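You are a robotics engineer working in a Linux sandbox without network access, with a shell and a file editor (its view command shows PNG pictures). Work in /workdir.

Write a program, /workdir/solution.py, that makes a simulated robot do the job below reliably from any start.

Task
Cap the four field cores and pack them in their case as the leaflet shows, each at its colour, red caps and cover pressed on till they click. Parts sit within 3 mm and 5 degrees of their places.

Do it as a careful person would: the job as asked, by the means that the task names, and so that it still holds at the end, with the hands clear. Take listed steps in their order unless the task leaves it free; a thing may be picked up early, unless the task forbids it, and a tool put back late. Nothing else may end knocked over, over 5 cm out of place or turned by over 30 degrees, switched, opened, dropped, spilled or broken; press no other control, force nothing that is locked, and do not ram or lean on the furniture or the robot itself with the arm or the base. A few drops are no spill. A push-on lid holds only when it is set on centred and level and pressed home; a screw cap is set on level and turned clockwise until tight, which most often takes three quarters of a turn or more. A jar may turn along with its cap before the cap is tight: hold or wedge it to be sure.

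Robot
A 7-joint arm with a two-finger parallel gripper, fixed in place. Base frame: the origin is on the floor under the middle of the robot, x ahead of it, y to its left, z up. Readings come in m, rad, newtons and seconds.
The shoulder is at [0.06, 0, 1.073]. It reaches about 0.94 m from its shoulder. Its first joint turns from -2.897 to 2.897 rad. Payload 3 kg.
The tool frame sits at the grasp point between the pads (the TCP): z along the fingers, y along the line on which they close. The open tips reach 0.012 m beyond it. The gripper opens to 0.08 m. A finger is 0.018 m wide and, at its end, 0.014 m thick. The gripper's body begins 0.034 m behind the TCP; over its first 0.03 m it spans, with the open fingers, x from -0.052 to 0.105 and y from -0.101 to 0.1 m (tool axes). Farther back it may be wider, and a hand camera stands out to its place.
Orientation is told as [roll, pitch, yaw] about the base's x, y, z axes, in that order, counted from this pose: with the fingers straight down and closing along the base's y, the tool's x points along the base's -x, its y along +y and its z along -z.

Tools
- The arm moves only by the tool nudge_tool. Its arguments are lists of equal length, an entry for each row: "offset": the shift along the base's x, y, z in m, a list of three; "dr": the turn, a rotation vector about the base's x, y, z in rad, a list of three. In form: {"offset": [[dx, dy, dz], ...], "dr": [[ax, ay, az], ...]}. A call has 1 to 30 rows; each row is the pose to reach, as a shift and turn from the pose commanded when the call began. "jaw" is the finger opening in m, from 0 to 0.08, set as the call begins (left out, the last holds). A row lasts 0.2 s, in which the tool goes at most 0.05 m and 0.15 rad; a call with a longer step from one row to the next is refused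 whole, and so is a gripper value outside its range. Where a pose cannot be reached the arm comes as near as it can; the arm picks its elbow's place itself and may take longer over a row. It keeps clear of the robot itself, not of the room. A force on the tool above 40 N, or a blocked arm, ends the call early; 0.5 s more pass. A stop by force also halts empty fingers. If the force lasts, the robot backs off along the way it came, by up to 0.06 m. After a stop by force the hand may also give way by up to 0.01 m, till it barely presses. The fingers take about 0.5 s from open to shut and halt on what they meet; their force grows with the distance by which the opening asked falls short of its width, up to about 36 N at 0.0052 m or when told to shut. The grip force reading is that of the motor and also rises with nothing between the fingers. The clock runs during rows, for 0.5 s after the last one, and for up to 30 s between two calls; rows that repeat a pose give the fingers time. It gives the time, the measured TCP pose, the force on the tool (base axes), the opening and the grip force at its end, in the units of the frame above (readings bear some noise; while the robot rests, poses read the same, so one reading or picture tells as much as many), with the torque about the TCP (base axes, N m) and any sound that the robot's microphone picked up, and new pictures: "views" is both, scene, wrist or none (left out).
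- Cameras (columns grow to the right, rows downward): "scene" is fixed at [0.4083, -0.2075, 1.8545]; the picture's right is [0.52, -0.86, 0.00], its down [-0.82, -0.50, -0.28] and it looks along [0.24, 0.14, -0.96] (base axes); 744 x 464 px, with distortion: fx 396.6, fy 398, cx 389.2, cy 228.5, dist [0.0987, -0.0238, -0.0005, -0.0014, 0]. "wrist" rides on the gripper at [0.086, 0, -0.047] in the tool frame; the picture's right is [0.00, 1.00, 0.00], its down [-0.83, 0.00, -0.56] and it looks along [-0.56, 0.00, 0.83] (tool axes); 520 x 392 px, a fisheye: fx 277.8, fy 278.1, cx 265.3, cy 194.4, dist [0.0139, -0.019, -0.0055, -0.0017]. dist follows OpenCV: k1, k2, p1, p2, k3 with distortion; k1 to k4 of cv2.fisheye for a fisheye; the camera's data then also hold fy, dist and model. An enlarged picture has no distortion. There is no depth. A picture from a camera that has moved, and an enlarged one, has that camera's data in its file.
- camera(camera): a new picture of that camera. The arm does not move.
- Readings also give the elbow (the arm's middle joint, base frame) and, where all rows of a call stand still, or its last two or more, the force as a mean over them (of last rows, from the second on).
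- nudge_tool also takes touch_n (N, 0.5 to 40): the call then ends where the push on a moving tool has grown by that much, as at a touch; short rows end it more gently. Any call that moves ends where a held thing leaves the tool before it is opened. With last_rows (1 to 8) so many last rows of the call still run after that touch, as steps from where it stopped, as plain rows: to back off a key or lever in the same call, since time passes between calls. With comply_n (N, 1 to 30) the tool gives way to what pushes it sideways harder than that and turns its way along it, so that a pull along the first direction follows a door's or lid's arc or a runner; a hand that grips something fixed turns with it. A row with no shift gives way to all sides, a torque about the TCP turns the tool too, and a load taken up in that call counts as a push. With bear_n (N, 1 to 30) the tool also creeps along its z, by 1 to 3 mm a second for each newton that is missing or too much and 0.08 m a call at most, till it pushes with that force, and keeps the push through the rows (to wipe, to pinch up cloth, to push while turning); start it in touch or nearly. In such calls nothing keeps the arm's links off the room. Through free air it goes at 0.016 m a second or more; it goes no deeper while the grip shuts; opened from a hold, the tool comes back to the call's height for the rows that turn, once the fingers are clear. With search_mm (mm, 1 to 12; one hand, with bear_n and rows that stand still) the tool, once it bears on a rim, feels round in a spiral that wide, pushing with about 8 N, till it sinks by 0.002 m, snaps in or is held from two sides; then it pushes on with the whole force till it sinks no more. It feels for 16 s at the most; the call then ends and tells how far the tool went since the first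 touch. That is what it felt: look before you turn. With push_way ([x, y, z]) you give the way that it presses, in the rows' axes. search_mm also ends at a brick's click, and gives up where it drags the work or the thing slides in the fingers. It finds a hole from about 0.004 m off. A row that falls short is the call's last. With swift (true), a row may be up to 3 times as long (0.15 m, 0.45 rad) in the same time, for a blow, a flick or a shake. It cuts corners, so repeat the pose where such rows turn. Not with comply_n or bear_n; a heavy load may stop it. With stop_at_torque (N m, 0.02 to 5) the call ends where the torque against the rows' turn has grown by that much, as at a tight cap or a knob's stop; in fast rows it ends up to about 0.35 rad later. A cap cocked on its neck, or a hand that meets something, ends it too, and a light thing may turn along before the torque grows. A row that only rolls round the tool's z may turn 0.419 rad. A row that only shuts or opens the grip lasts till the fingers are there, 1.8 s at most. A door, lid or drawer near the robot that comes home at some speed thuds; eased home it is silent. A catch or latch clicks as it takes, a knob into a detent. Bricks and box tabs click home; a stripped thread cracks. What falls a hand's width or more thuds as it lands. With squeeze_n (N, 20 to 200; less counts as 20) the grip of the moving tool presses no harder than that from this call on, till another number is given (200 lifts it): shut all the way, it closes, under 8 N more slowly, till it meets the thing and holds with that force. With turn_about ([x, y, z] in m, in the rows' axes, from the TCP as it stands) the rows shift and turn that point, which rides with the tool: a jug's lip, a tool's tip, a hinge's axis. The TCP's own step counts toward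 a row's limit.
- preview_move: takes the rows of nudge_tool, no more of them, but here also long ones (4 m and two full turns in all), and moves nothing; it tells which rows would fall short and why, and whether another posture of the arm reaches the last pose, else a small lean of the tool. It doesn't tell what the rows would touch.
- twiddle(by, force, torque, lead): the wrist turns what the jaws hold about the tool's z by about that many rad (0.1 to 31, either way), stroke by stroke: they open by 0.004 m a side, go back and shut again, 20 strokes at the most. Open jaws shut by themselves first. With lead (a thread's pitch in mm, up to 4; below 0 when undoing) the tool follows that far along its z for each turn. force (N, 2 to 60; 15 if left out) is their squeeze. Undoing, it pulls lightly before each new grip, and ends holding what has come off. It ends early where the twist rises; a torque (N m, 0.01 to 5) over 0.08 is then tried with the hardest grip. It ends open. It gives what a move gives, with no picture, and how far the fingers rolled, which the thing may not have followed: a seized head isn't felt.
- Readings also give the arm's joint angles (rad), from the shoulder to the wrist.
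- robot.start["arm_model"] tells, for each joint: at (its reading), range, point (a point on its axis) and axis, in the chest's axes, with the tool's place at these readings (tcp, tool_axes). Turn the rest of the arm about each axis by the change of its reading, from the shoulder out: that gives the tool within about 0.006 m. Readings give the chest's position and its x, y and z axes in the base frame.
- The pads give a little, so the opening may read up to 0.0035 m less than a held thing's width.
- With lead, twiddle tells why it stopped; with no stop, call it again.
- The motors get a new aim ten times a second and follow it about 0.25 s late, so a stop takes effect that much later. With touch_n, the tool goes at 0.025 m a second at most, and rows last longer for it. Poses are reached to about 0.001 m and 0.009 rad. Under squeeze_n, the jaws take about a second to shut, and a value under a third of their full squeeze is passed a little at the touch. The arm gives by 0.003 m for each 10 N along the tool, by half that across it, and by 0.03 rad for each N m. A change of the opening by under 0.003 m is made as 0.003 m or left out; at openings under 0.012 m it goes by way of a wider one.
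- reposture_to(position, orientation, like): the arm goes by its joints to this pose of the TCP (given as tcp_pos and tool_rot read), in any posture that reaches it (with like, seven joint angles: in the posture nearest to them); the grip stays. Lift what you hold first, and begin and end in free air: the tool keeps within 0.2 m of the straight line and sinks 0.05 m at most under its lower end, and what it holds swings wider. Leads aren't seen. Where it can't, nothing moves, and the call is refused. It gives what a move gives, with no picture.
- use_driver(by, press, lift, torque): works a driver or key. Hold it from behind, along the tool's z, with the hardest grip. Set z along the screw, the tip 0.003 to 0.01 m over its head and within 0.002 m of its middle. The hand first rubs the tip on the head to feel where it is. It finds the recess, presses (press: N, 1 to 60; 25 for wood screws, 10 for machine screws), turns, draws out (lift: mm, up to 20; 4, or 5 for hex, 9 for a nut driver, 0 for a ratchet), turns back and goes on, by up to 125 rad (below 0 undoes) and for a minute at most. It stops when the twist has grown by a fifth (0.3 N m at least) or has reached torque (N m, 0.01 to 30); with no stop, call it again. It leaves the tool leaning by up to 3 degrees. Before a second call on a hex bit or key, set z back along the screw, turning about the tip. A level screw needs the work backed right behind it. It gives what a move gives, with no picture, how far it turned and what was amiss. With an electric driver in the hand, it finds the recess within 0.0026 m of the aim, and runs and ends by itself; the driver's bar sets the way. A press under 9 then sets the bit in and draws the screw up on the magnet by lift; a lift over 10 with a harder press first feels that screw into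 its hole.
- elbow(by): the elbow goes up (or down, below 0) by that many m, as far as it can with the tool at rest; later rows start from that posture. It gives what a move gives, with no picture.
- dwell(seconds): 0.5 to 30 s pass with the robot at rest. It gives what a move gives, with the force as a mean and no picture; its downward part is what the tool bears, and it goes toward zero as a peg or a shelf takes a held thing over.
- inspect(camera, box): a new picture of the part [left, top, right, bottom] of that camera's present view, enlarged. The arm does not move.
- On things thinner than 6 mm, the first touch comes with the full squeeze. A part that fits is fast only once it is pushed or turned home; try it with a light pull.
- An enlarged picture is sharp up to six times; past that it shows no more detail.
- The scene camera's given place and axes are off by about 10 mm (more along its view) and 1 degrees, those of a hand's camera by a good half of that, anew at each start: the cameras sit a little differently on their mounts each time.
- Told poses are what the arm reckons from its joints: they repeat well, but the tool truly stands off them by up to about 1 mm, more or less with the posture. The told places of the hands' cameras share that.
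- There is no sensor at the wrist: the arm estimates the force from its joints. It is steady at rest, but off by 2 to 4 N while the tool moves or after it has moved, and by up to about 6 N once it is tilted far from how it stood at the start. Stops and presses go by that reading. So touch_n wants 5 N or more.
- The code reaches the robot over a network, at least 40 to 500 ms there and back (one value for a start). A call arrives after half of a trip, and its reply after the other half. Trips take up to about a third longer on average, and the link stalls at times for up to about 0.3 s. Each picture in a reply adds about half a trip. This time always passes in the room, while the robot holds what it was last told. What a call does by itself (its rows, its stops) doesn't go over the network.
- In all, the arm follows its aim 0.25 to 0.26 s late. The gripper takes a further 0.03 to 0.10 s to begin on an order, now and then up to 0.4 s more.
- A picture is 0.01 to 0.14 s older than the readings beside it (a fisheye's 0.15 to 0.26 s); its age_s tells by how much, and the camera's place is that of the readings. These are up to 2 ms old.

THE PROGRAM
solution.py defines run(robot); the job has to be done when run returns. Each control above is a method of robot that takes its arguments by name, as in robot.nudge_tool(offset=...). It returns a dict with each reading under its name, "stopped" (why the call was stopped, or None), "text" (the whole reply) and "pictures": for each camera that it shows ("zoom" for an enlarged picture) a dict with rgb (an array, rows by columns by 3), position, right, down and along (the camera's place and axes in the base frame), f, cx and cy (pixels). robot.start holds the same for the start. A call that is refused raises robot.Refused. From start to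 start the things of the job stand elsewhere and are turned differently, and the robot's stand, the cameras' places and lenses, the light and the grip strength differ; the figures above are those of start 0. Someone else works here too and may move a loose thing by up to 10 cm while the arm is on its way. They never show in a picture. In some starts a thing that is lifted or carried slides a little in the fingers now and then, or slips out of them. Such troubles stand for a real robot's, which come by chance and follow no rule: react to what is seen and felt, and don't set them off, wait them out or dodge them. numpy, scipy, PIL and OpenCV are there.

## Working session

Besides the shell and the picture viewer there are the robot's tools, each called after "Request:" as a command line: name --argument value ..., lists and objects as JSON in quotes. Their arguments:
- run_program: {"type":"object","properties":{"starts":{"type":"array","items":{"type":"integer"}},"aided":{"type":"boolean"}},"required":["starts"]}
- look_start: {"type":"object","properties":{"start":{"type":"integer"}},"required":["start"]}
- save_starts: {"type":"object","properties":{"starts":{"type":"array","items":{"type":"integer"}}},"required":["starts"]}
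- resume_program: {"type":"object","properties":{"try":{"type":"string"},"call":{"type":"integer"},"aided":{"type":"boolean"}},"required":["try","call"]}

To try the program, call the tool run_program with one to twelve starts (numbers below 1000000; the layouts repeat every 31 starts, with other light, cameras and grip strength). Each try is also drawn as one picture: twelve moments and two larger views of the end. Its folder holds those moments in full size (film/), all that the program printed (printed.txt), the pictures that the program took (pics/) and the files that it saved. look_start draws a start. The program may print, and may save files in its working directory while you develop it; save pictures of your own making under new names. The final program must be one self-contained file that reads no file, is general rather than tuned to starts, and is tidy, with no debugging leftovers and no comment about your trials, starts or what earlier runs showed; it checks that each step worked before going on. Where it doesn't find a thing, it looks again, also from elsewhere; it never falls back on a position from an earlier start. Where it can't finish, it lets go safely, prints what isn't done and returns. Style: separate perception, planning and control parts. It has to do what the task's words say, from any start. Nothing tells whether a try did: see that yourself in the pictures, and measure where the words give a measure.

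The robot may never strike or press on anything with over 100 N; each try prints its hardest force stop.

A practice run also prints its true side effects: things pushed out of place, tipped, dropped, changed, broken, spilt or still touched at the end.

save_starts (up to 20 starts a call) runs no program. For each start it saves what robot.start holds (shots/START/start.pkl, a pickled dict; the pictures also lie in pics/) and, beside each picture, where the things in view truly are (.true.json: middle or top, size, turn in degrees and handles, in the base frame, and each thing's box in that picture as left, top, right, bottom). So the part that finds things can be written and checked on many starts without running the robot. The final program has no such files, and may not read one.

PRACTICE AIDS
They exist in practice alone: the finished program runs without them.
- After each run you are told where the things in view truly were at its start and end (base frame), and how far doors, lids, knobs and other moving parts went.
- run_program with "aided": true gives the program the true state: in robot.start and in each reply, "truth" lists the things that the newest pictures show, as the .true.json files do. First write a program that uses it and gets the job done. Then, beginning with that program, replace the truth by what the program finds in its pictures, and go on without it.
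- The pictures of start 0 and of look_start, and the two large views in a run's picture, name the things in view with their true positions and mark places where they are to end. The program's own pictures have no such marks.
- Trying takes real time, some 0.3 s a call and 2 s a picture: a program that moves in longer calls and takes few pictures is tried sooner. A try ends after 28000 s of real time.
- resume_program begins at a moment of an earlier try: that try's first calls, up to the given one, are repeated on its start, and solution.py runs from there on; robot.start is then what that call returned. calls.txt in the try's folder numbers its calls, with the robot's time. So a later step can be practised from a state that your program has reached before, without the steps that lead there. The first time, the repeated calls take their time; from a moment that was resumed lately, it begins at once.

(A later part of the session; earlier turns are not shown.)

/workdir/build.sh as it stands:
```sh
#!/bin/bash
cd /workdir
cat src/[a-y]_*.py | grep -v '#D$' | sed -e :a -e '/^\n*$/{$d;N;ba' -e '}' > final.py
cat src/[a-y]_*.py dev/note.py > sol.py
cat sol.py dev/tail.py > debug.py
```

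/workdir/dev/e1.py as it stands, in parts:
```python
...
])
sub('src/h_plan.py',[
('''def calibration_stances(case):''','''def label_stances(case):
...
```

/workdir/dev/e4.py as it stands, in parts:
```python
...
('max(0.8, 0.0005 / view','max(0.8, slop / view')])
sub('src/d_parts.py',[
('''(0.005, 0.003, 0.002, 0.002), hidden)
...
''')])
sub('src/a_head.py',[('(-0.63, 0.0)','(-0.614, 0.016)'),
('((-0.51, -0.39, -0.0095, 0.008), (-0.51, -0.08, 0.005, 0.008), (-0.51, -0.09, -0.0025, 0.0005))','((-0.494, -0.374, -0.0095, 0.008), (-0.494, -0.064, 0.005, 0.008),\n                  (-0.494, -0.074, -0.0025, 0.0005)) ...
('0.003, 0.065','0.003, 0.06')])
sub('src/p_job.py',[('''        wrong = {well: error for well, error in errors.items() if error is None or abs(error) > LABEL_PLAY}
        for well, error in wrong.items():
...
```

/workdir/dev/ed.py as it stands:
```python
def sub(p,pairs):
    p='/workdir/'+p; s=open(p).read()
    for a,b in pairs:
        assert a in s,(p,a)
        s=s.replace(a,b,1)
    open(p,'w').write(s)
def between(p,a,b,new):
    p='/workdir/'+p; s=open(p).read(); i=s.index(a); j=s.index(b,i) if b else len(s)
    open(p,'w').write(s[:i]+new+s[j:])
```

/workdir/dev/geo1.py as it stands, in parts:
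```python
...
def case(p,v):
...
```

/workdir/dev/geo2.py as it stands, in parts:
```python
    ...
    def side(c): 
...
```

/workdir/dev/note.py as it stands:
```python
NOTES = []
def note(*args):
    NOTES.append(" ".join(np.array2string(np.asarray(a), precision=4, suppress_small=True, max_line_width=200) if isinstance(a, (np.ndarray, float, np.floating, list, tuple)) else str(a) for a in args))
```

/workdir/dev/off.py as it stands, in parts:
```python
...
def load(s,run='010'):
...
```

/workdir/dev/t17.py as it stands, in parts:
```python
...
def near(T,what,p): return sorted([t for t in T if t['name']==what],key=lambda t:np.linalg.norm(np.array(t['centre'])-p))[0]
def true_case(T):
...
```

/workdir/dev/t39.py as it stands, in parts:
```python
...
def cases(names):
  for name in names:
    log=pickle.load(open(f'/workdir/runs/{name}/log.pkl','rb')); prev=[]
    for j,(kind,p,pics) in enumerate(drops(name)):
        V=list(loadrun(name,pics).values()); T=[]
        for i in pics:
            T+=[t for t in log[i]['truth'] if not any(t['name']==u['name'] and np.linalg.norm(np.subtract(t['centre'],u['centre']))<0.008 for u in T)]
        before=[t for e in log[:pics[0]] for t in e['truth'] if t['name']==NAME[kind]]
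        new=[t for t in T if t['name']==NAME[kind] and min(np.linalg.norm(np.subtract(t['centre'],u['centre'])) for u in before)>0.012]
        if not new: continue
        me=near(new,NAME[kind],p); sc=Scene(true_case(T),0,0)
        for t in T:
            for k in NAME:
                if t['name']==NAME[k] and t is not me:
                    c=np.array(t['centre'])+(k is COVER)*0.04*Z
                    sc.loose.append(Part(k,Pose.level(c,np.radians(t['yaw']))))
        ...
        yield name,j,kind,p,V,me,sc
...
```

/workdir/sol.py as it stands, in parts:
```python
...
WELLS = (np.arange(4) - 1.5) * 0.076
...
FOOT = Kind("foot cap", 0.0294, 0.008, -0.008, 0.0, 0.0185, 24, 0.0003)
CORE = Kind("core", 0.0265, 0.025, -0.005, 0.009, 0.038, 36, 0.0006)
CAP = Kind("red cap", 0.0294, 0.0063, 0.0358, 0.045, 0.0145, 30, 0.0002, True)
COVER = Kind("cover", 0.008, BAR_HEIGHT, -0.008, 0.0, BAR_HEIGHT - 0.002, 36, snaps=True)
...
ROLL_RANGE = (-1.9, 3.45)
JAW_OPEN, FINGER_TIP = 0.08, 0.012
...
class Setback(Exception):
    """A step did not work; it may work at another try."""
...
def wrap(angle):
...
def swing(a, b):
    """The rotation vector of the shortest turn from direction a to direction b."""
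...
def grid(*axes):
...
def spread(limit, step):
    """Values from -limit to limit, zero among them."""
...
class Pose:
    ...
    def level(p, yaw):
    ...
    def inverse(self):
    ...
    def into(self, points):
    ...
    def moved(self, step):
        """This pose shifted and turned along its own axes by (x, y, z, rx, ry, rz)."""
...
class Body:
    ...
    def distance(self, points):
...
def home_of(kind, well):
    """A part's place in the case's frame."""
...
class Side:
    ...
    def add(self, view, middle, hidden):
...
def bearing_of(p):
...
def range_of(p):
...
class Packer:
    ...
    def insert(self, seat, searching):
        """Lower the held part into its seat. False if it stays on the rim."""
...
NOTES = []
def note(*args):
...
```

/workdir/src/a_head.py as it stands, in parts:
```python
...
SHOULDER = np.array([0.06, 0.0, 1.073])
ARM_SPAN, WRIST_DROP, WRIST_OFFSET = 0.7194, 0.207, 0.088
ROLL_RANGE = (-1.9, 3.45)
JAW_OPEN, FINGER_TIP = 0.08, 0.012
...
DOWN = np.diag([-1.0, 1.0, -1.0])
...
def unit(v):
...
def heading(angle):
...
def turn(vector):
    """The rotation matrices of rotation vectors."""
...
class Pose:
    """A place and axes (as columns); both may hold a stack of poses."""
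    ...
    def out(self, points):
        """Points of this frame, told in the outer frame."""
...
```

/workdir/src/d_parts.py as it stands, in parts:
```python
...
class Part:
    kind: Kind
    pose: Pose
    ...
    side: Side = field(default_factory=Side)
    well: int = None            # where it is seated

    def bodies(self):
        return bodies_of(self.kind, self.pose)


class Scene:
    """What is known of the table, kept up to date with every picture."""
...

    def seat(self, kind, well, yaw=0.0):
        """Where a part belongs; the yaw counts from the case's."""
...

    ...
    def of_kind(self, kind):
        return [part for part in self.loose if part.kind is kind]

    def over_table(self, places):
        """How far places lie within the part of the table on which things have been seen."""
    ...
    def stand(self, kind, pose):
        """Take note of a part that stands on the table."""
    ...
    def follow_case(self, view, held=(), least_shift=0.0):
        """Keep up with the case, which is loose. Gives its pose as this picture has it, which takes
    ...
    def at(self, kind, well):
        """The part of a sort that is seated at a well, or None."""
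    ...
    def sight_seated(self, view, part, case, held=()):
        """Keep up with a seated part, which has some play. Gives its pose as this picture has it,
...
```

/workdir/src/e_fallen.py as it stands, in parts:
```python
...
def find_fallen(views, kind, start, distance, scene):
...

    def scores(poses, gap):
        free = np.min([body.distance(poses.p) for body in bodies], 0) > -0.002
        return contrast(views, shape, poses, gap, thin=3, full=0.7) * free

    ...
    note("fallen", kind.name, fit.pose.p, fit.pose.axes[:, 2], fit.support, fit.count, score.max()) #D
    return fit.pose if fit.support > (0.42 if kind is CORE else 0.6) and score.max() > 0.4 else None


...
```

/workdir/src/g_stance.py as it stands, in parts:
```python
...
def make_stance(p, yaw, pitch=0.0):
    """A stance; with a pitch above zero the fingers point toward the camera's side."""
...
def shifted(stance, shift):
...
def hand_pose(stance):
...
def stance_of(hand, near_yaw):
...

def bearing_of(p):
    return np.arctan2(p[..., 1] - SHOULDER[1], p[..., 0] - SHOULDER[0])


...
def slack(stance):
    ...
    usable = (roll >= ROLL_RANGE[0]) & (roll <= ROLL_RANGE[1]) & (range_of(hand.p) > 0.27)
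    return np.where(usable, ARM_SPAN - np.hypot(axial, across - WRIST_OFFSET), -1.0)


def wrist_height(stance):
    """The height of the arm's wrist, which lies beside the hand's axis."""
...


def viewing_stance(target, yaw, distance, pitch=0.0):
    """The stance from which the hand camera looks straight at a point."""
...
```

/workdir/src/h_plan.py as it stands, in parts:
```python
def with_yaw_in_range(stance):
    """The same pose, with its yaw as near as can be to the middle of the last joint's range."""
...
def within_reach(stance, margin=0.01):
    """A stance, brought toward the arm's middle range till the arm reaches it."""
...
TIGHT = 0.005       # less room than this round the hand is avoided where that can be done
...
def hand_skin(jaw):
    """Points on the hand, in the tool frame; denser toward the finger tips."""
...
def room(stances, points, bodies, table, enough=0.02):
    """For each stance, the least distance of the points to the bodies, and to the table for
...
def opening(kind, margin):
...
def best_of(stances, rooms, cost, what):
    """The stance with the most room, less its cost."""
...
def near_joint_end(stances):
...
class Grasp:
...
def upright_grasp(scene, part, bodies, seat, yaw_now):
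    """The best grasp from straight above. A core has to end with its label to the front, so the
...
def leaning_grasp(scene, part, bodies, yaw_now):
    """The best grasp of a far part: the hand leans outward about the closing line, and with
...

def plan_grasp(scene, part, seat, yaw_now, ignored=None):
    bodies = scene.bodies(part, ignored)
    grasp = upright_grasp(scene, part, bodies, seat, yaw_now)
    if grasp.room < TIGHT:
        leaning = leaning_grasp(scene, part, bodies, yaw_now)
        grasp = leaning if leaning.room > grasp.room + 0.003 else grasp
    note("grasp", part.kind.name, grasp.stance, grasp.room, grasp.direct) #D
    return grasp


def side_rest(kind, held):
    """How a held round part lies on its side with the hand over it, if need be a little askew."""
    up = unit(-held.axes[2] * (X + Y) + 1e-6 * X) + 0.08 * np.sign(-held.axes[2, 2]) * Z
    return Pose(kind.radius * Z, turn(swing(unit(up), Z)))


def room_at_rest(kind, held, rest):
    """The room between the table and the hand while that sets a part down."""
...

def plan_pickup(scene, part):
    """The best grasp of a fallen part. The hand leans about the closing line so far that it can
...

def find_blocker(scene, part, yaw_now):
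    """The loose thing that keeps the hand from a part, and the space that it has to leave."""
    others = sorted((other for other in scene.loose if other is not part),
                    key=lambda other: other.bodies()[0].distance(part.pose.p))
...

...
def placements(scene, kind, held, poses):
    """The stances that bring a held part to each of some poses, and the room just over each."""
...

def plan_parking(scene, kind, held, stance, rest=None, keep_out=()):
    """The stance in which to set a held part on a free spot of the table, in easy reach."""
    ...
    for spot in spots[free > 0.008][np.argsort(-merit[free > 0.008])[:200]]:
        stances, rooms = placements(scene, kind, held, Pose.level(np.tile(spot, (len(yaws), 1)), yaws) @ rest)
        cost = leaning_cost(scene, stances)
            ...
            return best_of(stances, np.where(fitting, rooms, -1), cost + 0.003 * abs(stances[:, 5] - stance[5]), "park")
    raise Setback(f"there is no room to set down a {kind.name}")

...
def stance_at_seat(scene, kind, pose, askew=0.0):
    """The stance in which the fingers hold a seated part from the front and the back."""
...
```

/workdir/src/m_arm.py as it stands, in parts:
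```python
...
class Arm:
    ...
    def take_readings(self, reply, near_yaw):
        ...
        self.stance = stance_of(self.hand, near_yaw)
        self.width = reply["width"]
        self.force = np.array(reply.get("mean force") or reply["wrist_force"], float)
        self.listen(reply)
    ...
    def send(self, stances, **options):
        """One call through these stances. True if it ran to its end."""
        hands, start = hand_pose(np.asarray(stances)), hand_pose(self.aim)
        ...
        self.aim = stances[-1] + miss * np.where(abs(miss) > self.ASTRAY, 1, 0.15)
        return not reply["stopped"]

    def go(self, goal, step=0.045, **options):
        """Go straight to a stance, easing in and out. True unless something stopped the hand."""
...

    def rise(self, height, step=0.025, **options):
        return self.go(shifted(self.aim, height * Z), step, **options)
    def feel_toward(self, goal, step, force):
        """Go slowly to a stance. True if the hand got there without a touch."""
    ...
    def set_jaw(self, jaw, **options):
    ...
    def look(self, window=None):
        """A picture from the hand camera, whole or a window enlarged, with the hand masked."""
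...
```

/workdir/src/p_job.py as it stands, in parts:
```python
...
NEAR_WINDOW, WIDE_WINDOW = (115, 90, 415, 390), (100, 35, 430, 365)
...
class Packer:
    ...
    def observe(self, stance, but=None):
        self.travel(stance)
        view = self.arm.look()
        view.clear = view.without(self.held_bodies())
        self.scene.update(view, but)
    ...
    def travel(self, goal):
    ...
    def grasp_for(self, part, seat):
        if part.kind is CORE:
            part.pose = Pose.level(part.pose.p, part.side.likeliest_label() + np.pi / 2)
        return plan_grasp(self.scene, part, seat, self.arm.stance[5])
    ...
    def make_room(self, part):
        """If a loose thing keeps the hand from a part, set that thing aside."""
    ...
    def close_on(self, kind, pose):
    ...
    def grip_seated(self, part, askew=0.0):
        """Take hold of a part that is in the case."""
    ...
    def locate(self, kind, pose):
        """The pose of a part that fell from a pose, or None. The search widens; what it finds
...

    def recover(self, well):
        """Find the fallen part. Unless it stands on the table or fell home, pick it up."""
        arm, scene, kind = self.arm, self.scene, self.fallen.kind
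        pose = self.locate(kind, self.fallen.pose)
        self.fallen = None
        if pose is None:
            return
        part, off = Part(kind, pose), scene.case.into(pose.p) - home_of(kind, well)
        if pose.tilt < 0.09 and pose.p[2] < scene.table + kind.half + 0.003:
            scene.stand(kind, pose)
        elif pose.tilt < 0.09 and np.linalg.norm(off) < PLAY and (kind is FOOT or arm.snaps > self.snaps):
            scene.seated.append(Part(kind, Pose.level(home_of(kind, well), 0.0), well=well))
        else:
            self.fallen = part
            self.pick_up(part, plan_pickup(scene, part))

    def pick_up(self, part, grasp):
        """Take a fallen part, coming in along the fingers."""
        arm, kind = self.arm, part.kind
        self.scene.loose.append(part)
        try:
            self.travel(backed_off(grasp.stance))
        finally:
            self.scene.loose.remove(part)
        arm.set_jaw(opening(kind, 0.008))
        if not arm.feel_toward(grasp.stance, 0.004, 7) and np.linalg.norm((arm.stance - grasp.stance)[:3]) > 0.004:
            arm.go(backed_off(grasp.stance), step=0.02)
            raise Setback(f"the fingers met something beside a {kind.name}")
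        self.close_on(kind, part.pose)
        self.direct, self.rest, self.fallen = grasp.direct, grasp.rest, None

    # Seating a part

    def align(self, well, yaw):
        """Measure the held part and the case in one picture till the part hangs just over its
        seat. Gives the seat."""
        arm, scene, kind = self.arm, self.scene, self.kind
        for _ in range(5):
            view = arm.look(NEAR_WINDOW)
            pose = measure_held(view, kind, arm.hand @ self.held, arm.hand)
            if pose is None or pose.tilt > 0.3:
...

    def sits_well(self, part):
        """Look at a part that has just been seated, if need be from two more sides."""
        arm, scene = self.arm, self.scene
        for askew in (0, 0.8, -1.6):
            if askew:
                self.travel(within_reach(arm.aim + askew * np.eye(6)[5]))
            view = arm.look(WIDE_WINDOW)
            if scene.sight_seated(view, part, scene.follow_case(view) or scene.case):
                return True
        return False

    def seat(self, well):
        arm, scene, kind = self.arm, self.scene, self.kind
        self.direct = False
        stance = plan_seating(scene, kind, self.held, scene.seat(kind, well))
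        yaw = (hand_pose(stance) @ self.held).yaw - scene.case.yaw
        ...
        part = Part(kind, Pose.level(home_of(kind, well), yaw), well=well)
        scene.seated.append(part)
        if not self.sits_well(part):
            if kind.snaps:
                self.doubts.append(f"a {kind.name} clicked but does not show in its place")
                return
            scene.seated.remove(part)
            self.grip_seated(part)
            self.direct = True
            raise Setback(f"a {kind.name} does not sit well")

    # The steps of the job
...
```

```bash
cd /workdir/dev && cat > t45.py <<'E'
from off import *
import re
def joints(name):
    for l in open(f'/workdir/runs/{name}/notes.txt'):
        m=re.match(r'#(\d+) .*?-> \[(.*?)\] \[(.*?)\].* q \[(.*?)\](.*)',l)
        if m: yield int(m[1]),*[np.array(m[i].split(),float) for i in (2,3,4)],m[5]
if __name__=='__main__':
    last=None
    for n,p,r,q,t in joints(sys.argv[1]):
        if last is None or abs(q[2]-last)>0.06 or t.strip(): print(n,'range %.2f z %.2f roll %.2f'%(range_of(p),p[2],wrap(r[2]-bearing_of(p)-0.8)+0.8),q,t[:80]); last=q[2]
E
python3 t45.py 021_start64
```

```text
1 range 0.52 z 1.12 roll -0.90 [ 0.88 -0.12  0.02  2.08  0.    1.18  0.9 ]    
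2 range 0.45 z 1.15 roll 0.00 [ 0.76 -0.25 -0.19  2.1  -0.04  1.44  0.04]    
6 range 0.53 z 1.10 roll -0.22 [1.04 0.1  0.15 1.82 0.04 1.5  0.2 ]    
8 range 0.68 z 1.10 roll 0.57 [ 0.32  0.66 -0.44  1.04  0.1   1.7  -0.65]    
10 range 0.50 z 0.94 roll -0.97 [ 0.86  0.05 -0.3   2.38  0.02  0.72  0.96]    
12 range 0.45 z 0.94 roll 0.07 [ 0.92 -0.09 -0.2   2.55 -0.03  0.68 -0.04]    
14 range 0.54 z 0.93 roll 0.44 [ 0.81  0.28 -0.46  2.08  0.04  0.99 -0.46]    
16 range 0.53 z 0.88 roll 1.81 [ 0.73  0.24 -0.18  2.3   0.07  0.61 -1.86]    
18 range 0.55 z 0.98 roll 1.84 [ 0.83  0.1  -0.26  2.21 -0.38  0.8  -1.52]    
20 range 0.54 z 0.95 roll 3.24 [ 0.67  0.05 -0.13  2.45  0.1   0.35 -3.32]    
22 range 0.50 z 0.95 roll 2.69 [ 0.92  0.04  0.15  2.36 -0.01  0.75 -2.68]    
23 range 0.50 z 0.82 roll 2.69 [ 1.    0.34  0.06  2.38 -0.04  0.42 -2.66]    
30 range 0.39 z 0.83 roll 2.41 [ 0.85  0.1  -0.08  2.74  0.01  0.3  -2.42]    
32 range 0.41 z 0.82 roll 2.24 [ 0.76  0.17 -0.25  2.69  0.15  0.29 -2.34]    
37 range 0.54 z 0.88 roll 2.05 [ 0.7   0.29 -0.33  2.26  0.16  0.62 -2.15]    
38 range 0.59 z 0.88 roll 3.35 [ 0.51  0.39 -0.08  2.07  0.05  0.69 -3.38]    
40 range 0.56 z 0.88 roll 2.24 [ 0.69  0.33 -0.26  2.19  0.14  0.64 -2.34]    
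41 range 0.51 z 0.88 roll 0.41 [ 1.02  0.24 -0.58  2.37  0.24  0.59 -0.58]    
42 range 0.48 z 0.88 roll -0.45 [ 1.14  0.19 -0.7   2.45  0.24  0.56  0.28]    
44 range 0.55 z 0.88 roll 1.81 [ 0.65  0.32 -0.4   2.22  0.2   0.64 -1.95]    
46 range 0.53 z 0.88 roll 3.06 [ 0.54  0.27 -0.18  2.26  0.07  0.64 -3.11]    
52 range 0.43 z 0.82 roll 1.44 [ 0.91  0.22 -0.41  2.61  0.25  0.35 -1.62]    
53 range 0.40 z 0.82 roll 0.81 [ 1.12  0.18 -0.53  2.7   0.3   0.3  -1.02]    
54 range 0.40 z 0.77 roll 0.80 [ 0.94  0.35 -0.29  2.64  0.56  0.19 -1.22]    
55 range 0.40 z 0.76 roll 0.80 [ 0.92  0.4  -0.25  2.62  0.64  0.17 -1.28]   stopped in row 10: the force on the tool changed by as much as was asked; the 
57 range 0.40 z 0.79 roll 0.80 [ 1.04  0.28 -0.41  2.67  0.48  0.24 -1.15]    
58 range 0.40 z 0.82 roll 0.80 [ 1.14  0.17 -0.55  2.7   0.3   0.31 -1.02]    
59 range 0.40 z 0.88 roll 0.80 [ 1.18 -0.06 -0.66  2.71 -0.08  0.48 -0.75]    
60 range 0.42 z 0.88 roll -1.82 [ 1.08 -0.02 -0.4   2.68 -0.02  0.48  1.84]    
62 range 0.35 z 0.88 roll 0.50 [ 1.17 -0.26 -0.81  2.88 -0.4   0.48 -0.22]    
64 range 0.46 z 0.88 roll 2.60 [ 1.5   0.16 -1.01  2.54  0.26  0.54 -2.79]    
66 range 0.40 z 0.88 roll 0.85 [ 1.66 -0.11 -1.18  2.71 -0.22  0.48 -0.69]    
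67 range 0.40 z 0.82 roll 0.85 [ 1.49  0.25 -0.84  2.68  0.58  0.35 -1.27]    
69 range 0.40 z 0.79 roll 0.86 [ 1.33  0.35 -0.64  2.64  0.77  0.3  -1.43]    
71 range 0.40 z 0.76 roll 0.87 [ 1.19  0.45 -0.47  2.59  0.93  0.25 -1.56]    
73 range 0.40 z 0.82 roll 0.87 [ 1.46  0.26 -0.81  2.68  0.58  0.34 -1.29]    
76 range 0.57 z 0.82 roll 1.97 [ 0.92  0.54 -0.56  2.14  0.5   0.6  -2.31]    
79 range 0.57 z 0.79 roll 1.97 [ 0.89  0.63 -0.5   2.11  0.58  0.54 -2.36]    
83 range 0.57 z 0.84 roll 1.97 [ 0.96  0.51 -0.6   2.14  0.48  0.63 -2.3 ]    
85 range 0.66 z 0.84 roll -1.13 [ 1.7   0.89 -0.87  1.72  0.82  0.94  0.66]    
88 range 0.66 z 0.79 roll -1.13 [ 1.65  0.97 -0.8   1.7   0.89  0.87  0.63]    
95 range 0.35 z 0.83 roll 0.91 [ 1.82  0.07 -1.21  2.86  0.24  0.26 -1.08]    
96 range 0.35 z 0.82 roll 0.92 [ 1.72  0.11 -1.07  2.85  0.39  0.26 -1.19]    
97 range 0.52 z 0.82 roll 1.74 [ 1.16  0.45 -0.63  2.3   0.54  0.53 -2.12]    
100 range 0.53 z 0.88 roll 1.75 [ 1.25  0.35 -0.76  2.28  0.39  0.64 -2.02]    
101 range 0.48 z 0.88 roll -0.68 [ 1.84  0.48 -1.24  2.42  0.74  0.71  0.16]    
103 range 0.53 z 0.88 roll 1.60 [ 1.16  0.35 -0.79  2.29  0.42  0.64 -1.89]    
105 range 0.58 z 0.88 roll 3.31 [ 0.94  0.4  -0.39  2.1   0.24  0.68 -3.47]    
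107 range 0.56 z 0.88 roll 2.05 [ 1.16  0.4  -0.63  2.17  0.38  0.68 -2.31]    
108 range 0.53 z 0.88 roll -0.06 [ 1.54  0.51 -1.03  2.24  0.67  0.74 -0.39]    
109 range 0.52 z 0.88 roll -1.08 [ 1.7   0.64 -1.21  2.27  0.86  0.83  0.5 ]    
110 range 0.52 z 0.83 roll -1.08 [ 1.58  0.73 -1.05  2.25  0.98  0.77  0.43]    
112 range 0.52 z 0.78 roll -1.08 [ 1.48  0.8  -0.93  2.22  1.07  0.71  0.38]    
114 range 0.52 z 0.82 roll -1.08 [ 1.57  0.73 -1.04  2.25  0.99  0.76  0.43]    
115 range 0.40 z 0.82 roll 0.99 [ 1.5   0.25 -0.88  2.68  0.59  0.35 -1.41]    
116 range 0.40 z 0.77 roll 0.99 [ 1.24  0.42 -0.56  2.61  0.89  0.28 -1.64]    
117 range 0.40 z 0.76 roll 0.99 [ 1.21  0.46 -0.52  2.58  0.98  0.26 -1.71]   stopped in row 10: the force on the tool changed by as much as was asked; the 
119 range 0.40 z 0.79 roll 0.99 [ 1.34  0.35 -0.68  2.64  0.78  0.31 -1.56]    
120 range 0.40 z 0.82 roll 0.99 [ 1.49  0.24 -0.87  2.68  0.56  0.35 -1.39]    
121 range 0.40 z 0.88 roll 0.99 [ 1.69 -0.12 -1.24  2.71 -0.24  0.48 -0.82]    
122 range 0.35 z 0.88 roll 0.42 [ 1.28 -0.3  -0.97  2.87 -0.52  0.51 -0.06]    
124 range 0.45 z 0.88 roll 2.54 [ 2.13 -0.45 -1.78  2.51 -0.76  0.68 -2.  ]    
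126 range 0.44 z 0.88 roll 1.27 [ 2.27 -0.19 -1.84  2.58 -0.37  0.54 -1.01]    
130 range 0.40 z 0.88 roll 0.97 [ 2.49  0.11 -1.95  2.71  0.22  0.49 -1.13]    
131 range 0.40 z 0.82 roll 0.97 [ 2.62 -0.27 -2.25  2.67 -0.62  0.37 -0.52]    
133 range 0.40 z 0.79 roll 0.98 [ 2.67 -0.42 -2.35  2.62 -0.93  0.37 -0.31]    
135 range 0.40 z 0.76 roll 0.98 [ 2.55 -0.65 -2.28  2.53 -1.29  0.5  -0.08]    
137 range 0.40 z 0.82 roll 0.98 [ 2.29 -0.49 -1.96  2.62 -1.    0.55 -0.27]    
138 range 0.54 z 0.82 roll 1.92 [ 2.5  -0.85 -2.04  2.18 -1.09  0.86 -1.22]    
141 range 0.54 z 0.79 roll 1.93 [ 2.57 -0.9  -2.13  2.15 -1.16  0.81 -1.19]    
144 range 0.54 z 0.81 roll 1.93 [ 2.52 -0.87 -2.07  2.17 -1.12  0.84 -1.22]    
145 range 0.54 z 0.84 roll 1.93 [ 2.48 -0.82 -2.    2.18 -1.05  0.87 -1.25]    
147 range 0.60 z 0.84 roll 1.53 [ 2.86 -1.67 -1.57  1.94 -1.66  1.61 -0.78]    row 9 (row 9: joint 1 at its end (1 is at the shoulder); short by 0.039 m and
148 range 0.60 z 0.84 roll 1.53 [ 2.86 -1.67 -1.57  1.94 -1.66  1.61 -0.78]    row 1 (row 1: joint 1 at its end (1 is at the shoulder); short by 0.012 m and
150 range 0.60 z 0.84 roll 1.53 [ 2.86 -1.67 -1.57  1.94 -1.66  1.61 -0.78]    row 1 (row 1: joint 1 at its end (1 is at the shoulder); short by 0.012 m and
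151 range 0.60 z 0.84 roll 1.53 [ 2.86 -1.67 -1.57  1.94 -1.66  1.61 -0.78]    row 1 (row 1: joint 1 at its end (1 is at the shoulder); short by 0.012 m and
152 range 0.60 z 0.84 roll 1.53 [ 2.86 -1.67 -1.57  1.94 -1.66  1.61 -0.78]    row 1 (row 1: joint 1 at its end (1 is at the shoulder); short by 0.012 m and
154 range 0.60 z 0.84 roll 1.52 [ 2.86 -1.7  -1.55  1.94 -1.68  1.63 -0.77]    row 1 (row 1: joint 1, 2 at its end (1 is at the shoulder); short by 0.004 m 
155 range 0.60 z 1.00 roll 1.52 [ 2.86 -1.3  -1.44  1.88 -1.27  1.61 -0.8 ]    
```

```bash
cd /workdir && cat > solution.py <<'E'
import numpy as np
def run(robot):
    s = robot.start
    r = robot.dwell(seconds=0.5)
    def P(r): print(r['time'], r['tcp_pos'], r['tool_rot'], r['joint angles'], r['elbow'], r.get('out of reach, approached as far as the arm can'), r['stopped'])
    P(r)
    for _ in range(2):
        r = robot.elbow(by=0.2); P(r)
    p, o = r['tcp_pos'], r['tool_rot']; b = np.arctan2(p[1], p[0] - 0.06)
    r = robot.reposture_to(position=list(p), orientation=list(o), like=[b, 0.3, 0, 2.3, 0, 0.6, r['joint angles'][6]]); P(r)
E
```

```text
(no output)
```

Request:
resume_program --try "021_start64" --call 66

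```text
start 64: the program ran to its end; ended at 180 s after 4 calls; force stops 0; side effects: none; picture: runs/022_start64/film.png
truly, at the start (base frame, m): foot cap middle [0.305, 0.44, 0.748], turned 2.0 degrees; field core middle [0.189, 0.431, 0.765], turned -144.0 degrees; foot cap middle [0.262, 0.673, 0.748], turned -168.0 degrees; field core middle [0.466, 0.124, 0.765], turned -175.0 degrees; foot cap middle [0.443, 0.538, 0.748], turned 131.0 degrees; field core middle [0.597, 0.032, 0.765], turned 172.0 degrees; foot cap middle [0.36, 0.609, 0.748], turned -27.0 degrees; field core middle [0.269, 0.331, 0.765], turned -20.0 degrees; top cap middle [0.691, 0.09, 0.746], turned 115.0 degrees; top cap middle [0.74, -0.03, 0.746], turned -64.0 degrees; top cap middle [0.756, 0.203, 0.746], turned 15.0 degrees; top cap middle [0.843, 0.148, 0.746], turned 153.0 degrees; case cover middle [0.608, 0.368, 0.786], turned -45.0 degrees; core case middle [0.508, 0.268, 0.752], turned -45.0 degrees; leaflet middle [0.691, 0.515, 0.873], turned -46.0 degrees
truly, at the end (base frame, m): foot cap middle [0.409, 0.204, 0.748], turned 164.0 degrees; field core middle [0.189, 0.431, 0.765], turned -144.0 degrees; foot cap middle [0.262, 0.673, 0.748], turned -168.0 degrees; field core middle [0.466, 0.124, 0.765], turned -175.0 degrees; foot cap middle [0.443, 0.538, 0.748], turned 131.0 degrees; field core middle [0.597, 0.032, 0.765], turned 172.0 degrees; foot cap middle [0.36, 0.609, 0.748], turned -27.0 degrees; field core middle [0.269, 0.331, 0.765], turned -20.0 degrees; top cap middle [0.691, 0.09, 0.746], turned 115.0 degrees; top cap middle [0.74, -0.03, 0.746], turned -64.0 degrees; top cap middle [0.756, 0.203, 0.746], turned 15.0 degrees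; top cap middle [0.843, 0.148, 0.746], turned 153.0 degrees; case cover middle [0.608, 0.368, 0.786], turned -45.0 degrees; core case middle [0.508, 0.268, 0.752], turned -45.0 degrees; leaflet middle [0.691, 0.515, 0.873], turned -46.0 degrees
175.2 [0.4077, 0.2036, 0.8806] [0.002, -0.002, 1.381] [1.665, -0.113, -1.178, 2.714, -0.225, 0.482, -0.691] [0.1361, 0.003, 1.3909] None None
176.0 [0.4077, 0.2036, 0.8806] [0.002, -0.002, 1.381] [1.665, -0.113, -1.178, 2.714, -0.225, 0.482, -0.691] [0.1361, 0.003, 1.3909] row 1 None
176.9 [0.4077, 0.2036, 0.8806] [0.002, -0.002, 1.381] [1.665, -0.113, -1.178, 2.714, -0.225, 0.482, -0.691] [0.1361, 0.003, 1.3909] row 1 None
179.6 [0.4076, 0.2036, 0.8805] [-0.002, -0.002, 1.381] [0.599, -0.049, -0.07, 2.721, -0.005, 0.466, -0.846] [0.1191, 0.033, 1.3929] None None
```

Request:
resume_program --try "021_start64" --call 85

```text
start 64: the program ran to its end; ended at 208 s after 4 calls; force stops 0; side effects: none; picture: runs/023_start64/film.png
truly, at the start (base frame, m): foot cap middle [0.305, 0.44, 0.748], turned 2.0 degrees; field core middle [0.189, 0.431, 0.765], turned -144.0 degrees; foot cap middle [0.262, 0.673, 0.748], turned -168.0 degrees; field core middle [0.466, 0.124, 0.765], turned -175.0 degrees; foot cap middle [0.443, 0.538, 0.748], turned 131.0 degrees; field core middle [0.597, 0.032, 0.765], turned 172.0 degrees; foot cap middle [0.36, 0.609, 0.748], turned -27.0 degrees; field core middle [0.269, 0.331, 0.765], turned -20.0 degrees; top cap middle [0.691, 0.09, 0.746], turned 115.0 degrees; top cap middle [0.74, -0.03, 0.746], turned -64.0 degrees; top cap middle [0.756, 0.203, 0.746], turned 15.0 degrees; top cap middle [0.843, 0.148, 0.746], turned 153.0 degrees; case cover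 middle [0.608, 0.368, 0.786], turned -45.0 degrees; core case middle [0.508, 0.268, 0.752], turned -45.0 degrees; leaflet middle [0.691, 0.515, 0.873], turned -46.0 degrees
truly, at the end (base frame, m): foot cap middle [0.593, 0.192, 0.764], turned -143.0 degrees; field core middle [0.189, 0.431, 0.765], turned -144.0 degrees; foot cap middle [0.262, 0.673, 0.748], turned -168.0 degrees; field core middle [0.466, 0.124, 0.765], turned -175.0 degrees; foot cap middle [0.443, 0.538, 0.748], turned 131.0 degrees; field core middle [0.597, 0.032, 0.765], turned 172.0 degrees; foot cap middle [0.36, 0.609, 0.748], turned -27.0 degrees; field core middle [0.269, 0.331, 0.765], turned -20.0 degrees; top cap middle [0.691, 0.09, 0.746], turned 115.0 degrees; top cap middle [0.74, -0.03, 0.746], turned -64.0 degrees; top cap middle [0.756, 0.203, 0.746], turned 15.0 degrees; top cap middle [0.843, 0.148, 0.746], turned 153.0 degrees; case cover middle [0.608, 0.368, 0.786], turned -45.0 degrees; leaflet middle [0.691, 0.515, 0.873], turned -46.0 degrees; core case middle [0.508, 0.268, 0.752], turned -45.0 degrees
204.1 [0.4425, 0.5373, 0.8415] [-0.004, -0.003, -0.174] [1.695, 0.892, -0.871, 1.723, 0.824, 0.939, 0.658] [0.0881, 0.285, 1.2299] None None
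205.6 [0.4435, 0.5375, 0.842] [0.0, 0.002, -0.175] [1.22, 0.66, -0.295, 1.766, 0.265, 0.756, 0.963] [0.1711, 0.232, 1.2741] row 1 None
206.5 [0.4431, 0.5377, 0.842] [0.0, 0.004, -0.175] [1.22, 0.66, -0.297, 1.766, 0.267, 0.756, 0.962] [0.1711, 0.232, 1.2741] row 1 None
207.6 [0.4433, 0.5378, 0.8424] [0.0, 0.002, -0.175] [1.023, 0.635, -0.079, 1.772, 0.072, 0.738, 1.082] [0.1979, 0.2131, 1.2781] None None
```

```bash
cd /workdir && python3 - <<'E'
import sys; sys.path.insert(0,'dev')
from ed import *
sub('src/m_arm.py',[
("""        self.width = reply["width"]
""","""        self.told = dict(position=list(reply["tcp_pos"]), orientation=[roll, pitch, yaw])
        self.joints = list(reply["joint angles"])
        self.width = reply["width"]
"""),
('''True if it ran to its end."""''','''True if the hand got through them all."""'''),
("""        return not reply["stopped"]
""","""        fell_short = "out of reach" in reply["text"] and (abs(miss) > 4 * self.ASTRAY).any()
        return not reply["stopped"] and not fell_short
"""),
("""    def rise(self""",'''    def straighten(self):
        """Bring the elbow back over the line to the hand, once it has wandered to the side."""
        if abs(self.joints[2]) > 0.45:
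            bearing, (_, shoulder, _, elbow, _, wrist, _) = bearing_of(self.aim), self.joints
            like = [bearing, shoulder, 0, elbow, 0, wrist, bearing - self.aim[5]]
            with contextlib.suppress(self.robot.Refused):
                reply = self.robot.reposture_to(**self.told, like=[float(q) for q in like])
                self.aim = self.stance
                self.take_readings(reply, self.aim[5])

    def rise(self'''),
])
between('src/g_stance.py','def wrist_height','def viewing_stance','''def wrist_of(stance):
    """With the elbow up: where the arm's wrist is, and the angles of the last three joints."""
    hand = hand_pose(stance)
    along = hand.axes[..., 2]
    flange = hand.p - WRIST_DROP * along
    beside = heading(bearing_of(flange))
    for _ in range(6):
        wrist = flange - WRIST_OFFSET * beside
        span, outward = np.linalg.norm(wrist - SHOULDER, axis=-1), heading(bearing_of(wrist))
        inner = np.arccos(np.minimum((span ** 2 + FOREARM ** 2 - UPPER_ARM ** 2) / (2 * span * FOREARM), 1))
        dip = inner + FOREARM_SKEW - np.arcsin((wrist - SHOULDER)[..., 2] / span)
        forearm = np.cos(dip)[..., None] * outward - np.sin(dip)[..., None] * Z
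        hinge = unit(np.cross(forearm, along))
        beside = np.cross(along, hinge)
    swivel = np.arccos((hinge * np.cross(Z, outward)).sum(-1).clip(-1, 1))
    bend = np.arccos((forearm * along).sum(-1))
    roll = np.arctan2(-(hand.axes[..., 0] * hinge).sum(-1), (hand.axes[..., 1] * hinge).sum(-1))
    rough = stance[..., 5] - bearing_of(hand.p)
    return wrist, swivel, bend, rough + wrap(roll - rough)


''')
sub('src/a_head.py',[("ARM_SPAN, WRIST_DROP, WRIST_OFFSET = 0.7194, 0.207, 0.088\n","UPPER_ARM, FOREARM, FOREARM_SKEW = 0.3266, 0.3928, 0.2116\nWRIST_DROP, WRIST_OFFSET = 0.207, 0.088\n")])
sub('src/g_stance.py',[("ARM_SPAN -","UPPER_ARM + FOREARM -")])
E
./build.sh; cd dev; cat > t46.py <<'E'
from t45 import *
for n,p,r,q,t in joints('021_start64'):
    if abs(q[2])<0.2 or n in (54,55):
        h=Pose(p,turn(r[2]*Z)@turn(r[1]*Y)@turn(r[0]*X)@DOWN); s=stance_of(h,bearing_of(p)-q[6]); w=wrist_of(s)
        print(n,q[4:],np.round(w[1:],2))
for s in ([0.4501,0.2985,0.7742,-0.5795,-0.8711,2.5576],[0.447,0.2753,0.7711,0.4328,-0.3378,0.7913]): print(wrist_of(np.array(s)))
M=pickle.load(open('/workdir/shots/0/start.pkl','rb'))['arm_model']
def fk(q):
    P=Pose(np.zeros(3))
    for a,pt,ax,x in zip(M['at'],M['point'],M['axis'],q):
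        R=turn(unit(np.array(ax))*(x-a)); P=P@Pose(pt-R@pt,R)
    return P.out(M['tcp'])
for a,b in (([1.695,0.892,-0.871,1.723,0.824,0.939,0.658],[1.023,0.635,-0.079,1.772,0.072,0.738,1.082]),([1.665,-0.113,-1.178,2.714,-0.225,0.482,-0.691],[0.599,-0.049,-0.07,2.721,-0.005,0.466,-0.846])):
    print(fk(np.add(a,b)/2)-fk(a),fk(b)-fk(a))
E
python3 t46.py
```

```text
1 [0.   1.18 0.9 ] [ 0.    1.18 -0.9 ]
2 [-0.04  1.44  0.04] [0.   1.44 0.  ]
4 [-0.01  1.57 -0.23] [0.05 1.57 0.2 ]
6 [0.04 1.5  0.2 ] [ 0.05  1.5  -0.19]
16 [ 0.07  0.61 -1.86] [0.01 0.61 1.8 ]
20 [ 0.1   0.35 -3.32] [0.08 0.35 3.32]
22 [-0.01  0.75 -2.68] [0.   0.75 2.69]
23 [-0.04  0.42 -2.66] [0.   0.42 2.69]
25 [-0.06  0.35 -2.64] [0.01 0.35 2.69]
27 [-0.08  0.29 -2.63] [0.01 0.29 2.69]
28 [-0.08  0.29 -2.63] [0.01 0.29 2.69]
29 [-0.04  0.44 -2.66] [0.   0.44 2.69]
30 [ 0.01  0.3  -2.42] [0.02 0.3  2.4 ]
31 [ 0.02  0.27 -2.43] [0.02 0.27 2.4 ]
38 [ 0.05  0.69 -3.38] [0.   0.69 3.35]
46 [ 0.07  0.64 -3.11] [0.01 0.64 3.05]
47 [ 0.1   0.52 -3.13] [0.01 0.52 3.05]
48 [ 0.09  0.52 -3.12] [0.03 0.52 3.04]
49 [ 0.13  0.44 -3.15] [0.03 0.43 3.04]
50 [ 0.13  0.44 -3.15] [0.03 0.43 3.04]
51 [ 0.09  0.51 -3.12] [0.03 0.51 3.04]
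54 [ 0.56  0.19 -1.22] [0.01 0.15 0.81]
55 [ 0.64  0.17 -1.28] [0.01 0.12 0.81]
(array([0.3189, 0.3499, 0.9495]), np.float64(1.4472411909365297), np.float64(1.0574580417424575), np.float64(0.35027867101550925))
(array([0.3982, 0.265 , 0.9904]), np.float64(2.493362082041213), np.float64(0.20984125532057982), np.float64(2.595989487531376))
[ 0.     -0.0235 -0.036 ] [ 0.0014 -0.      0.0015]
[0.0036 0.0008 0.0079] [-0.0002  0.0005  0.0004]
```

```bash
cd /workdir && python3 - <<'E'
import sys; sys.path.insert(0,'dev')
from ed import *
between('src/m_arm.py','    def straighten','    def rise','''    def straighten(self):
        """Bring the elbow back over the line to the hand, once it has wandered to the side.
        Close in, where raising it does not do that, the arm takes a new posture."""
        with contextlib.suppress(self.robot.Refused):
            if abs(self.joints[2]) > self.ELBOW_PLAY:
                self.take_readings(self.robot.elbow(by=0.2), self.aim[5])
            if abs(self.joints[2]) > self.ELBOW_PLAY:
                bearing, (_, shoulder, _, elbow, _, wrist, _) = bearing_of(self.aim), self.joints
                like = np.array([bearing, shoulder, 0, elbow, 0, wrist, bearing - self.aim[5]])
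                reply = self.robot.reposture_to(**self.told, like=like.tolist())
                self.aim = self.stance
                self.take_readings(reply, self.aim[5])

''')
sub('src/m_arm.py',[("    GIVE = ","    ELBOW_PLAY = 0.45   # of the third joint\n    GIVE = ")])
between('src/h_plan.py','def plan_grasp','def side_rest','''def plan_grasp(scene, part, seat, yaw_now, ignored=None):
    bodies = scene.bodies(part, ignored)
    if part.fallen:
        return fallen_grasp(scene, part, bodies)
    grasp = upright_grasp(scene, part, bodies, seat, yaw_now)
    if grasp.room < TIGHT:
        leaning = leaning_grasp(scene, part, bodies, yaw_now)
        grasp = leaning if leaning.room > grasp.room + 0.003 else grasp
    note("grasp", part.kind.name, grasp.stance, grasp.room, grasp.direct) #D
    return grasp


''')
between('src/h_plan.py','def plan_pickup','def find_blocker','''def fallen_holds(part):
    """The ways to hold a fallen part: the hand's pose in its frame, how the part can then be set
    down, and the cost. The hand leans about the closing line so far that it can stand the part
    up; where that cannot be done in one go, the part goes onto its side first."""
    kind = part.kind
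    holds = grid(spread(np.pi, np.pi / 36)[1:], spread(0.005, 0.005), (0, 0.002, 0.004))
    for pitch, ahead, back in np.zeros((1, 3)) if kind is COVER else holds:
        axes = turn(pitch * Y) @ DOWN
        hand = Pose((kind.grip - kind.half) * np.cos(pitch) * Z + axes @ (ahead, 0, -back), axes)
        rests = [Pose(kind.half * Z)]
        if part.pose.tilt > (1.2 if kind is CORE else 1.75):
            rests.append(side_rest(kind, hand.inverse()))
        for rest in rests:
            spare = room_at_rest(kind, hand.inverse(), rest)
            if spare > 0.006:
                yield hand, rest, (0.6 * (abs(ahead) + back) + 0.003 * abs(np.sin(pitch))
                                   + 0.015 * rest.tilt - min(spare, 0.012))
                break


def fallen_grasp(scene, part, bodies):
    """The best grasp of a fallen part, with the closing line about level."""
    kind, options = part.kind, []
    yaws = np.array([0, np.pi]) if kind is COVER else spread(np.pi, np.pi / 18)[1:]
    for hand, rest, cost in fallen_holds(part):
        hands = part.pose @ Pose.level(np.zeros(3), yaws) @ hand
        fitting = (hands.axes[:, 2, 2] < -0.45) & (abs(hands.axes[:, 2, 1]) < (0.8 if kind is COVER else 0.25))
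        options += [(stance_of(hands[i], 0.0), rest, cost) for i in np.flatnonzero(fitting)]
    if not options:
        raise Setback(f"a {kind.name} lies so that it cannot be taken")
    stances, rests, costs = zip(*options)
    stances, points = with_yaw_in_range(np.array(stances)), hand_skin(opening(kind, 0.008))
    rooms = np.min([room(way, points, bodies, scene.table, 0.012) for way in (stances, backed_off(stances))], 0)
    tips = hand_pose(stances).out(points[points[:, 2] > 0])[..., 2].min(1) - scene.table
    rooms = np.where(wrist_copes(scene, stances), np.minimum(rooms, 3 * tips), -1)
    best = np.argmax(2 * np.minimum(rooms, 0.006) - costs - 0.004 * lean_of(stances) + (rooms > 0))
    note("pickup", kind.name, stances[best], rooms[best], costs[best], rests[best].tilt) #D
    return Grasp(stances[best], rooms[best], kind is COVER, rests[best])


def backed_off(stance):
    return shifted(stance, -0.045 * hand_pose(stance).axes[..., 2])


def wrist_copes(scene, stances):
    """Whether, with a leaning hand, the wrist keeps off the things and within its joints' range."""
    wrist, swivel, bend, roll = wrist_of(stances)
    free = np.min([wrist[:, 2] - scene.table - 0.03, *[body.distance(wrist) for body in scene.bodies()]], 0)
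    return (lean_of(stances) < 0.1) | ((free > 0.11) & (swivel < 1.5) & (bend > 0.15) & (bend < 2.7)
                                       & (roll > ROLL_RANGE[0]) & (roll < ROLL_RANGE[1]))


''')
between('src/h_plan.py','        stances, rooms = placements(scene, kind, held, Pose.level(np.tile','    raise Setback(f"there is no room to set down','''        poses = Pose.level(np.tile(spot, (len(yaws), 1)), yaws) @ rest
        stances, rooms = placements(scene, kind, held, poses)
        fitting = (rooms > 0.006) & wrist_copes(scene, stances)
        if rest.tilt > 1:
            fitting &= can_be_stood_up(scene, poses)
        if fitting.any():
            cost = 0.004 * lean_of(stances) + 0.003 * abs(stances[:, 5] - stance[5])
            return best_of(stances, np.where(fitting, rooms, -1), cost, "park")
''')
sub('src/h_plan.py',[("def plan_parking(",'''def can_be_stood_up(scene, poses):
    """For poses of a part on its side, whether the hand can come at it leaning toward its top."""
    yaws = np.arctan2(-poses.axes[:, 1, 2], -poses.axes[:, 0, 2])
    stances = with_yaw_in_range(make_stance(poses.p + 0.01 * Z, yaws, -0.6))
    return (wrist_copes(scene, stances) & (wrist_of(stances)[1] < 1) & ~near_joint_end(stances)
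            & (room(stances, hand_skin(JAW_OPEN), scene.bodies(), -np.inf) > 0.01))


def plan_parking('''),
("""if other is not part),""","""if other is not part and not other.fallen),""")])
sub('src/g_stance.py',[("def bearing_of(",'''def lean_of(stance):
    return np.hypot(stance[..., 3], stance[..., 4])


def bearing_of(''')])
sub('src/d_parts.py',[("    well: int = None            # where it is seated\n","    well: int = None            # where it is seated\n    fallen: bool = False        # whether it lies otherwise than upright on the table\n"),
("if part.kind is kind]\n\n    def over_table","if part.kind is kind and not part.fallen]\n\n    def over_table")])
sub('src/e_fallen.py',[("""        free = np.min([body.distance(poses.p) for body in bodies], 0) > -0.002
""","""        free = np.min([body.distance(poses.p) for body in bodies], 0) > nearest
"""),
("""
    def scores(""","""    nearest = min(kind.half, kind.radius) - (kind.rim - kind.seat) - 0.002

    def scores("""),
("(0.42 if kind is CORE else 0.6)","(0.42 if kind is CORE else 0.5)")])
between('src/p_job.py','    def recover','    # Seating a part','''    def recover(self, well):
        """Find the fallen part. Unless it stands on the table or fell home, pick it up."""
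        scene, kind = self.scene, self.fallen.kind
        scene.loose = [part for part in scene.loose if not part.fallen]
        pose = self.locate(kind, self.fallen.pose)
        self.fallen = None
        if pose is None or self.fell_home(kind, pose, well):
            return
        if pose.tilt < 0.09 and pose.p[2] < scene.table + kind.half + 0.003:
            return scene.stand(kind, pose)
        self.fallen = Part(kind, pose, fallen=True)
        scene.loose.append(self.fallen)
        self.pick_up(self.fallen)

    def fell_home(self, kind, pose, well):
        """Whether a fallen part sits as it should: a foot cap in any well, others after a click."""
        scene, place = self.scene, self.scene.case.into(pose.p)
        if kind is FOOT:
            well = int(abs(WELLS - place[0]).argmin())
        elif self.arm.snaps == self.snaps:
            return False
        if scene.at(kind, well) or pose.tilt > 0.2 or np.linalg.norm(place - home_of(kind, well)) > 0.005:
            return False
        yaw = pose.yaw - scene.case.yaw
        self.travel(shifted(stance_at_seat(scene, kind, scene.seat(kind, well)), 0.065 * Z))
        return self.sits_well(Part(kind, Pose.level(home_of(kind, well), yaw), well=well))

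    def pick_up(self, part):
        """Take a fallen part, coming in along the fingers."""
        arm, kind = self.arm, part.kind
        self.make_room(part)
        grasp = self.grasp_for(part, None)
        if grasp.room < -0.001:
            raise Setback(f"there is no room to pick up a {kind.name}")
        self.travel(backed_off(grasp.stance))
        arm.set_jaw(opening(kind, 0.008))
        if not arm.feel_toward(grasp.stance, 0.004, 7) and np.linalg.norm((arm.stance - grasp.stance)[:3]) > 0.004:
            arm.go(backed_off(grasp.stance), step=0.02)
            raise Setback(f"the fingers met something beside a {kind.name}")
        self.close_on(kind, part.pose)
        self.scene.loose.remove(part)
        self.direct, self.rest, self.fallen = grasp.direct, grasp.rest, None

''')
between('src/p_job.py','    def sits_well','    def seat(','''    def sits_well(self, part):
        """Look at a part in its seat, if need be from two more sides, and note it as seated if it
        shows there."""
        arm, scene = self.arm, self.scene
        scene.seated.append(part)
        for askew in (0, 0.8, -1.6):
            if askew:
                self.travel(within_reach(arm.aim + askew * np.eye(6)[5]))
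            view = arm.look(WIDE_WINDOW)
            if scene.sight_seated(view, part, scene.follow_case(view) or scene.case):
                return True
        scene.seated.remove(part)
        return False

''')
sub('src/p_job.py',[("""        scene.seated.append(part)
        if not self.sits_well(part):
            if kind.snaps:
                self.doubts.append(f"a {kind.name} clicked but does not show in its place")
                return
            scene.seated.remove(part)
            self.grip_seated(part)
            self.direct = True
            raise Setback(f"a {kind.name} does not sit well")
""","""        if self.sits_well(part):
            return
        if kind.snaps:
            scene.seated.append(part)
            self.doubts.append(f"a {kind.name} clicked but does not show in its place")
        else:
            self.grip_seated(part)
            self.direct = True
            raise Setback(f"a {kind.name} does not sit well")
"""),
("        if part.kind is CORE:\n            part.pose","        if part.kind is CORE and not part.fallen:\n            part.pose"),
("        self.travel(stance)\n        view = self.arm.look()","        self.travel(stance)\n        self.arm.straighten()\n        view = self.arm.look()"),
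])
E
./build.sh; cd dev; cat > t47.py <<'E'
from t39 import *
def scene_from(name,kind,me_p):
    log=pickle.load(open(f'/workdir/runs/{name}/log.pkl','rb'))
    T=[]
    for e in log[::-1]:
        for t in e['truth'] or []:
            if sum(u['name']==t['name'] for u in T)<(1 if t['name'] in('case cover','core case','leaflet') else 4) and not any(t['name']==u['name'] and np.linalg.norm(np.subtract(t['centre'],u['centre']))<0.008 for u in T): T.append(t)
    sc=Scene(true_case(T),0,0); me=near(T,NAME[kind],me_p)
    for t in T:
        if t['name']=='leaflet':
            sc.leaflet=Pose.level([*t['centre'][:2],0.74],np.radians(t['yaw'])).moved(np.array([0,-0.0675,0,0,0,0]))
        for k in NAME:
            if t['name']==NAME[k] and t is not me:
                c=np.array(t['centre'])+(k is COVER)*0.04*Z; P=Pose.level(c,np.radians(t['yaw']))
                if c[2]>0.74+k.half+0.01: sc.seated.append(Part(k,sc.case.inverse()@P))
                else: sc.loose.append(Part(k,P))
    sc.ground+=[np.array(t['centre']) for t in log[0]['truth']+log[3]['truth']+log[2]['truth']+log[1]['truth'] if t['name']!='leaflet']
    return sc
def chain(sc,kind,f):
    for step in range(3):
        t0=time.time(); part=Part(kind,f,fallen=True); sc.loose.append(part)
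        try:
            g=plan_grasp(sc,part,None,0); print('  ',sol.NOTES[-1],'%.1fs'%(time.time()-t0))
            if g.room<TIGHT:
                o,k=find_blocker(sc,part,0); print('   blocker',o and o.kind.name,'%.1fs'%(time.time()-t0))
                if o: sc.loose.remove(o); g=plan_grasp(sc,part,None,0); print('  ',sol.NOTES[-1])
            sc.loose.remove(part)
            if g.room<-0.001: return
            held=hand_pose(g.stance).inverse()@f
            s=plan_parking(sc,kind,held,g.stance,g.rest); print('  ',sol.NOTES[-1],np.round(wrist_of(s)[1:],2),'%.1fs'%(time.time()-t0))
        except Setback as e: print('  ',e); return
        f=hand_pose(s)@held
        if f.tilt<0.1: return True
def lying(p,z): return Pose(np.array(p),turn(swing(Z,unit(np.array(z,float)))))
if __name__=='__main__':
  for name,kind,f in (('019_start67',CORE,lying([0.3825,0.2916,0.7665],[-.707,-.707,0])),('019_start69',CORE,lying([0.3369,0.5849,0.7665],[-.707,.707,0])),('019_start66',CORE,lying([0.4528,0.2817,0.7665],[-.69,-.72,0])),
        ('019_start63',CORE,lying([0.291,0.277,0.765],[0.001,0,-1])),('019_start68',CAP,lying([0.6238,0.2917,0.7465],[0.001,0,-1]))):
    print(name); chain(scene_from(name,kind,f.p),kind,f)
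E
python3 t47.py
```

```text
019_start67
   pickup core [ 0.3825  0.2916  0.7665 -0.0617 -0.0617  0.7854] -0.0149 0.0134 1.491 2.8s
   blocker core 4.7s
   pickup core [ 0.3825  0.2916  0.7665 -0.0617 -0.0617  0.7854] 0.012 0.0134 1.491
   there is no room to set down a core
019_start69
   pickup core [ 0.3272  0.5949  0.7688 -0.7209 -0.6379  2.4016] 0.0063 -0.0056 0. 2.0s
   best park [ 0.3365  0.5826  0.7789  0.6016 -0.1061  1.3963] 0.0137 [0.96 0.18 1.16] 2.1s
019_start66
   pickup core [ 0.4528  0.2817  0.7665 -0.0457 -0.0476  0.8067] 0.012 0.0134 1.491 3.9s
   there is no room to set down a core
019_start63
   pickup core [0.291  0.277  0.7756 0.1061 0.6006 2.9671] 0.0064 0.015 1.6506 11.6s
   there is no room to set down a core
019_start68
   pickup red cap [0.6286 0.2877 0.7554 0.2804 0.3333 2.4436] 0.0016 0.0216 1.6506 12.6s
   blocker None 49.1s
   there is no room to set down a red cap
```

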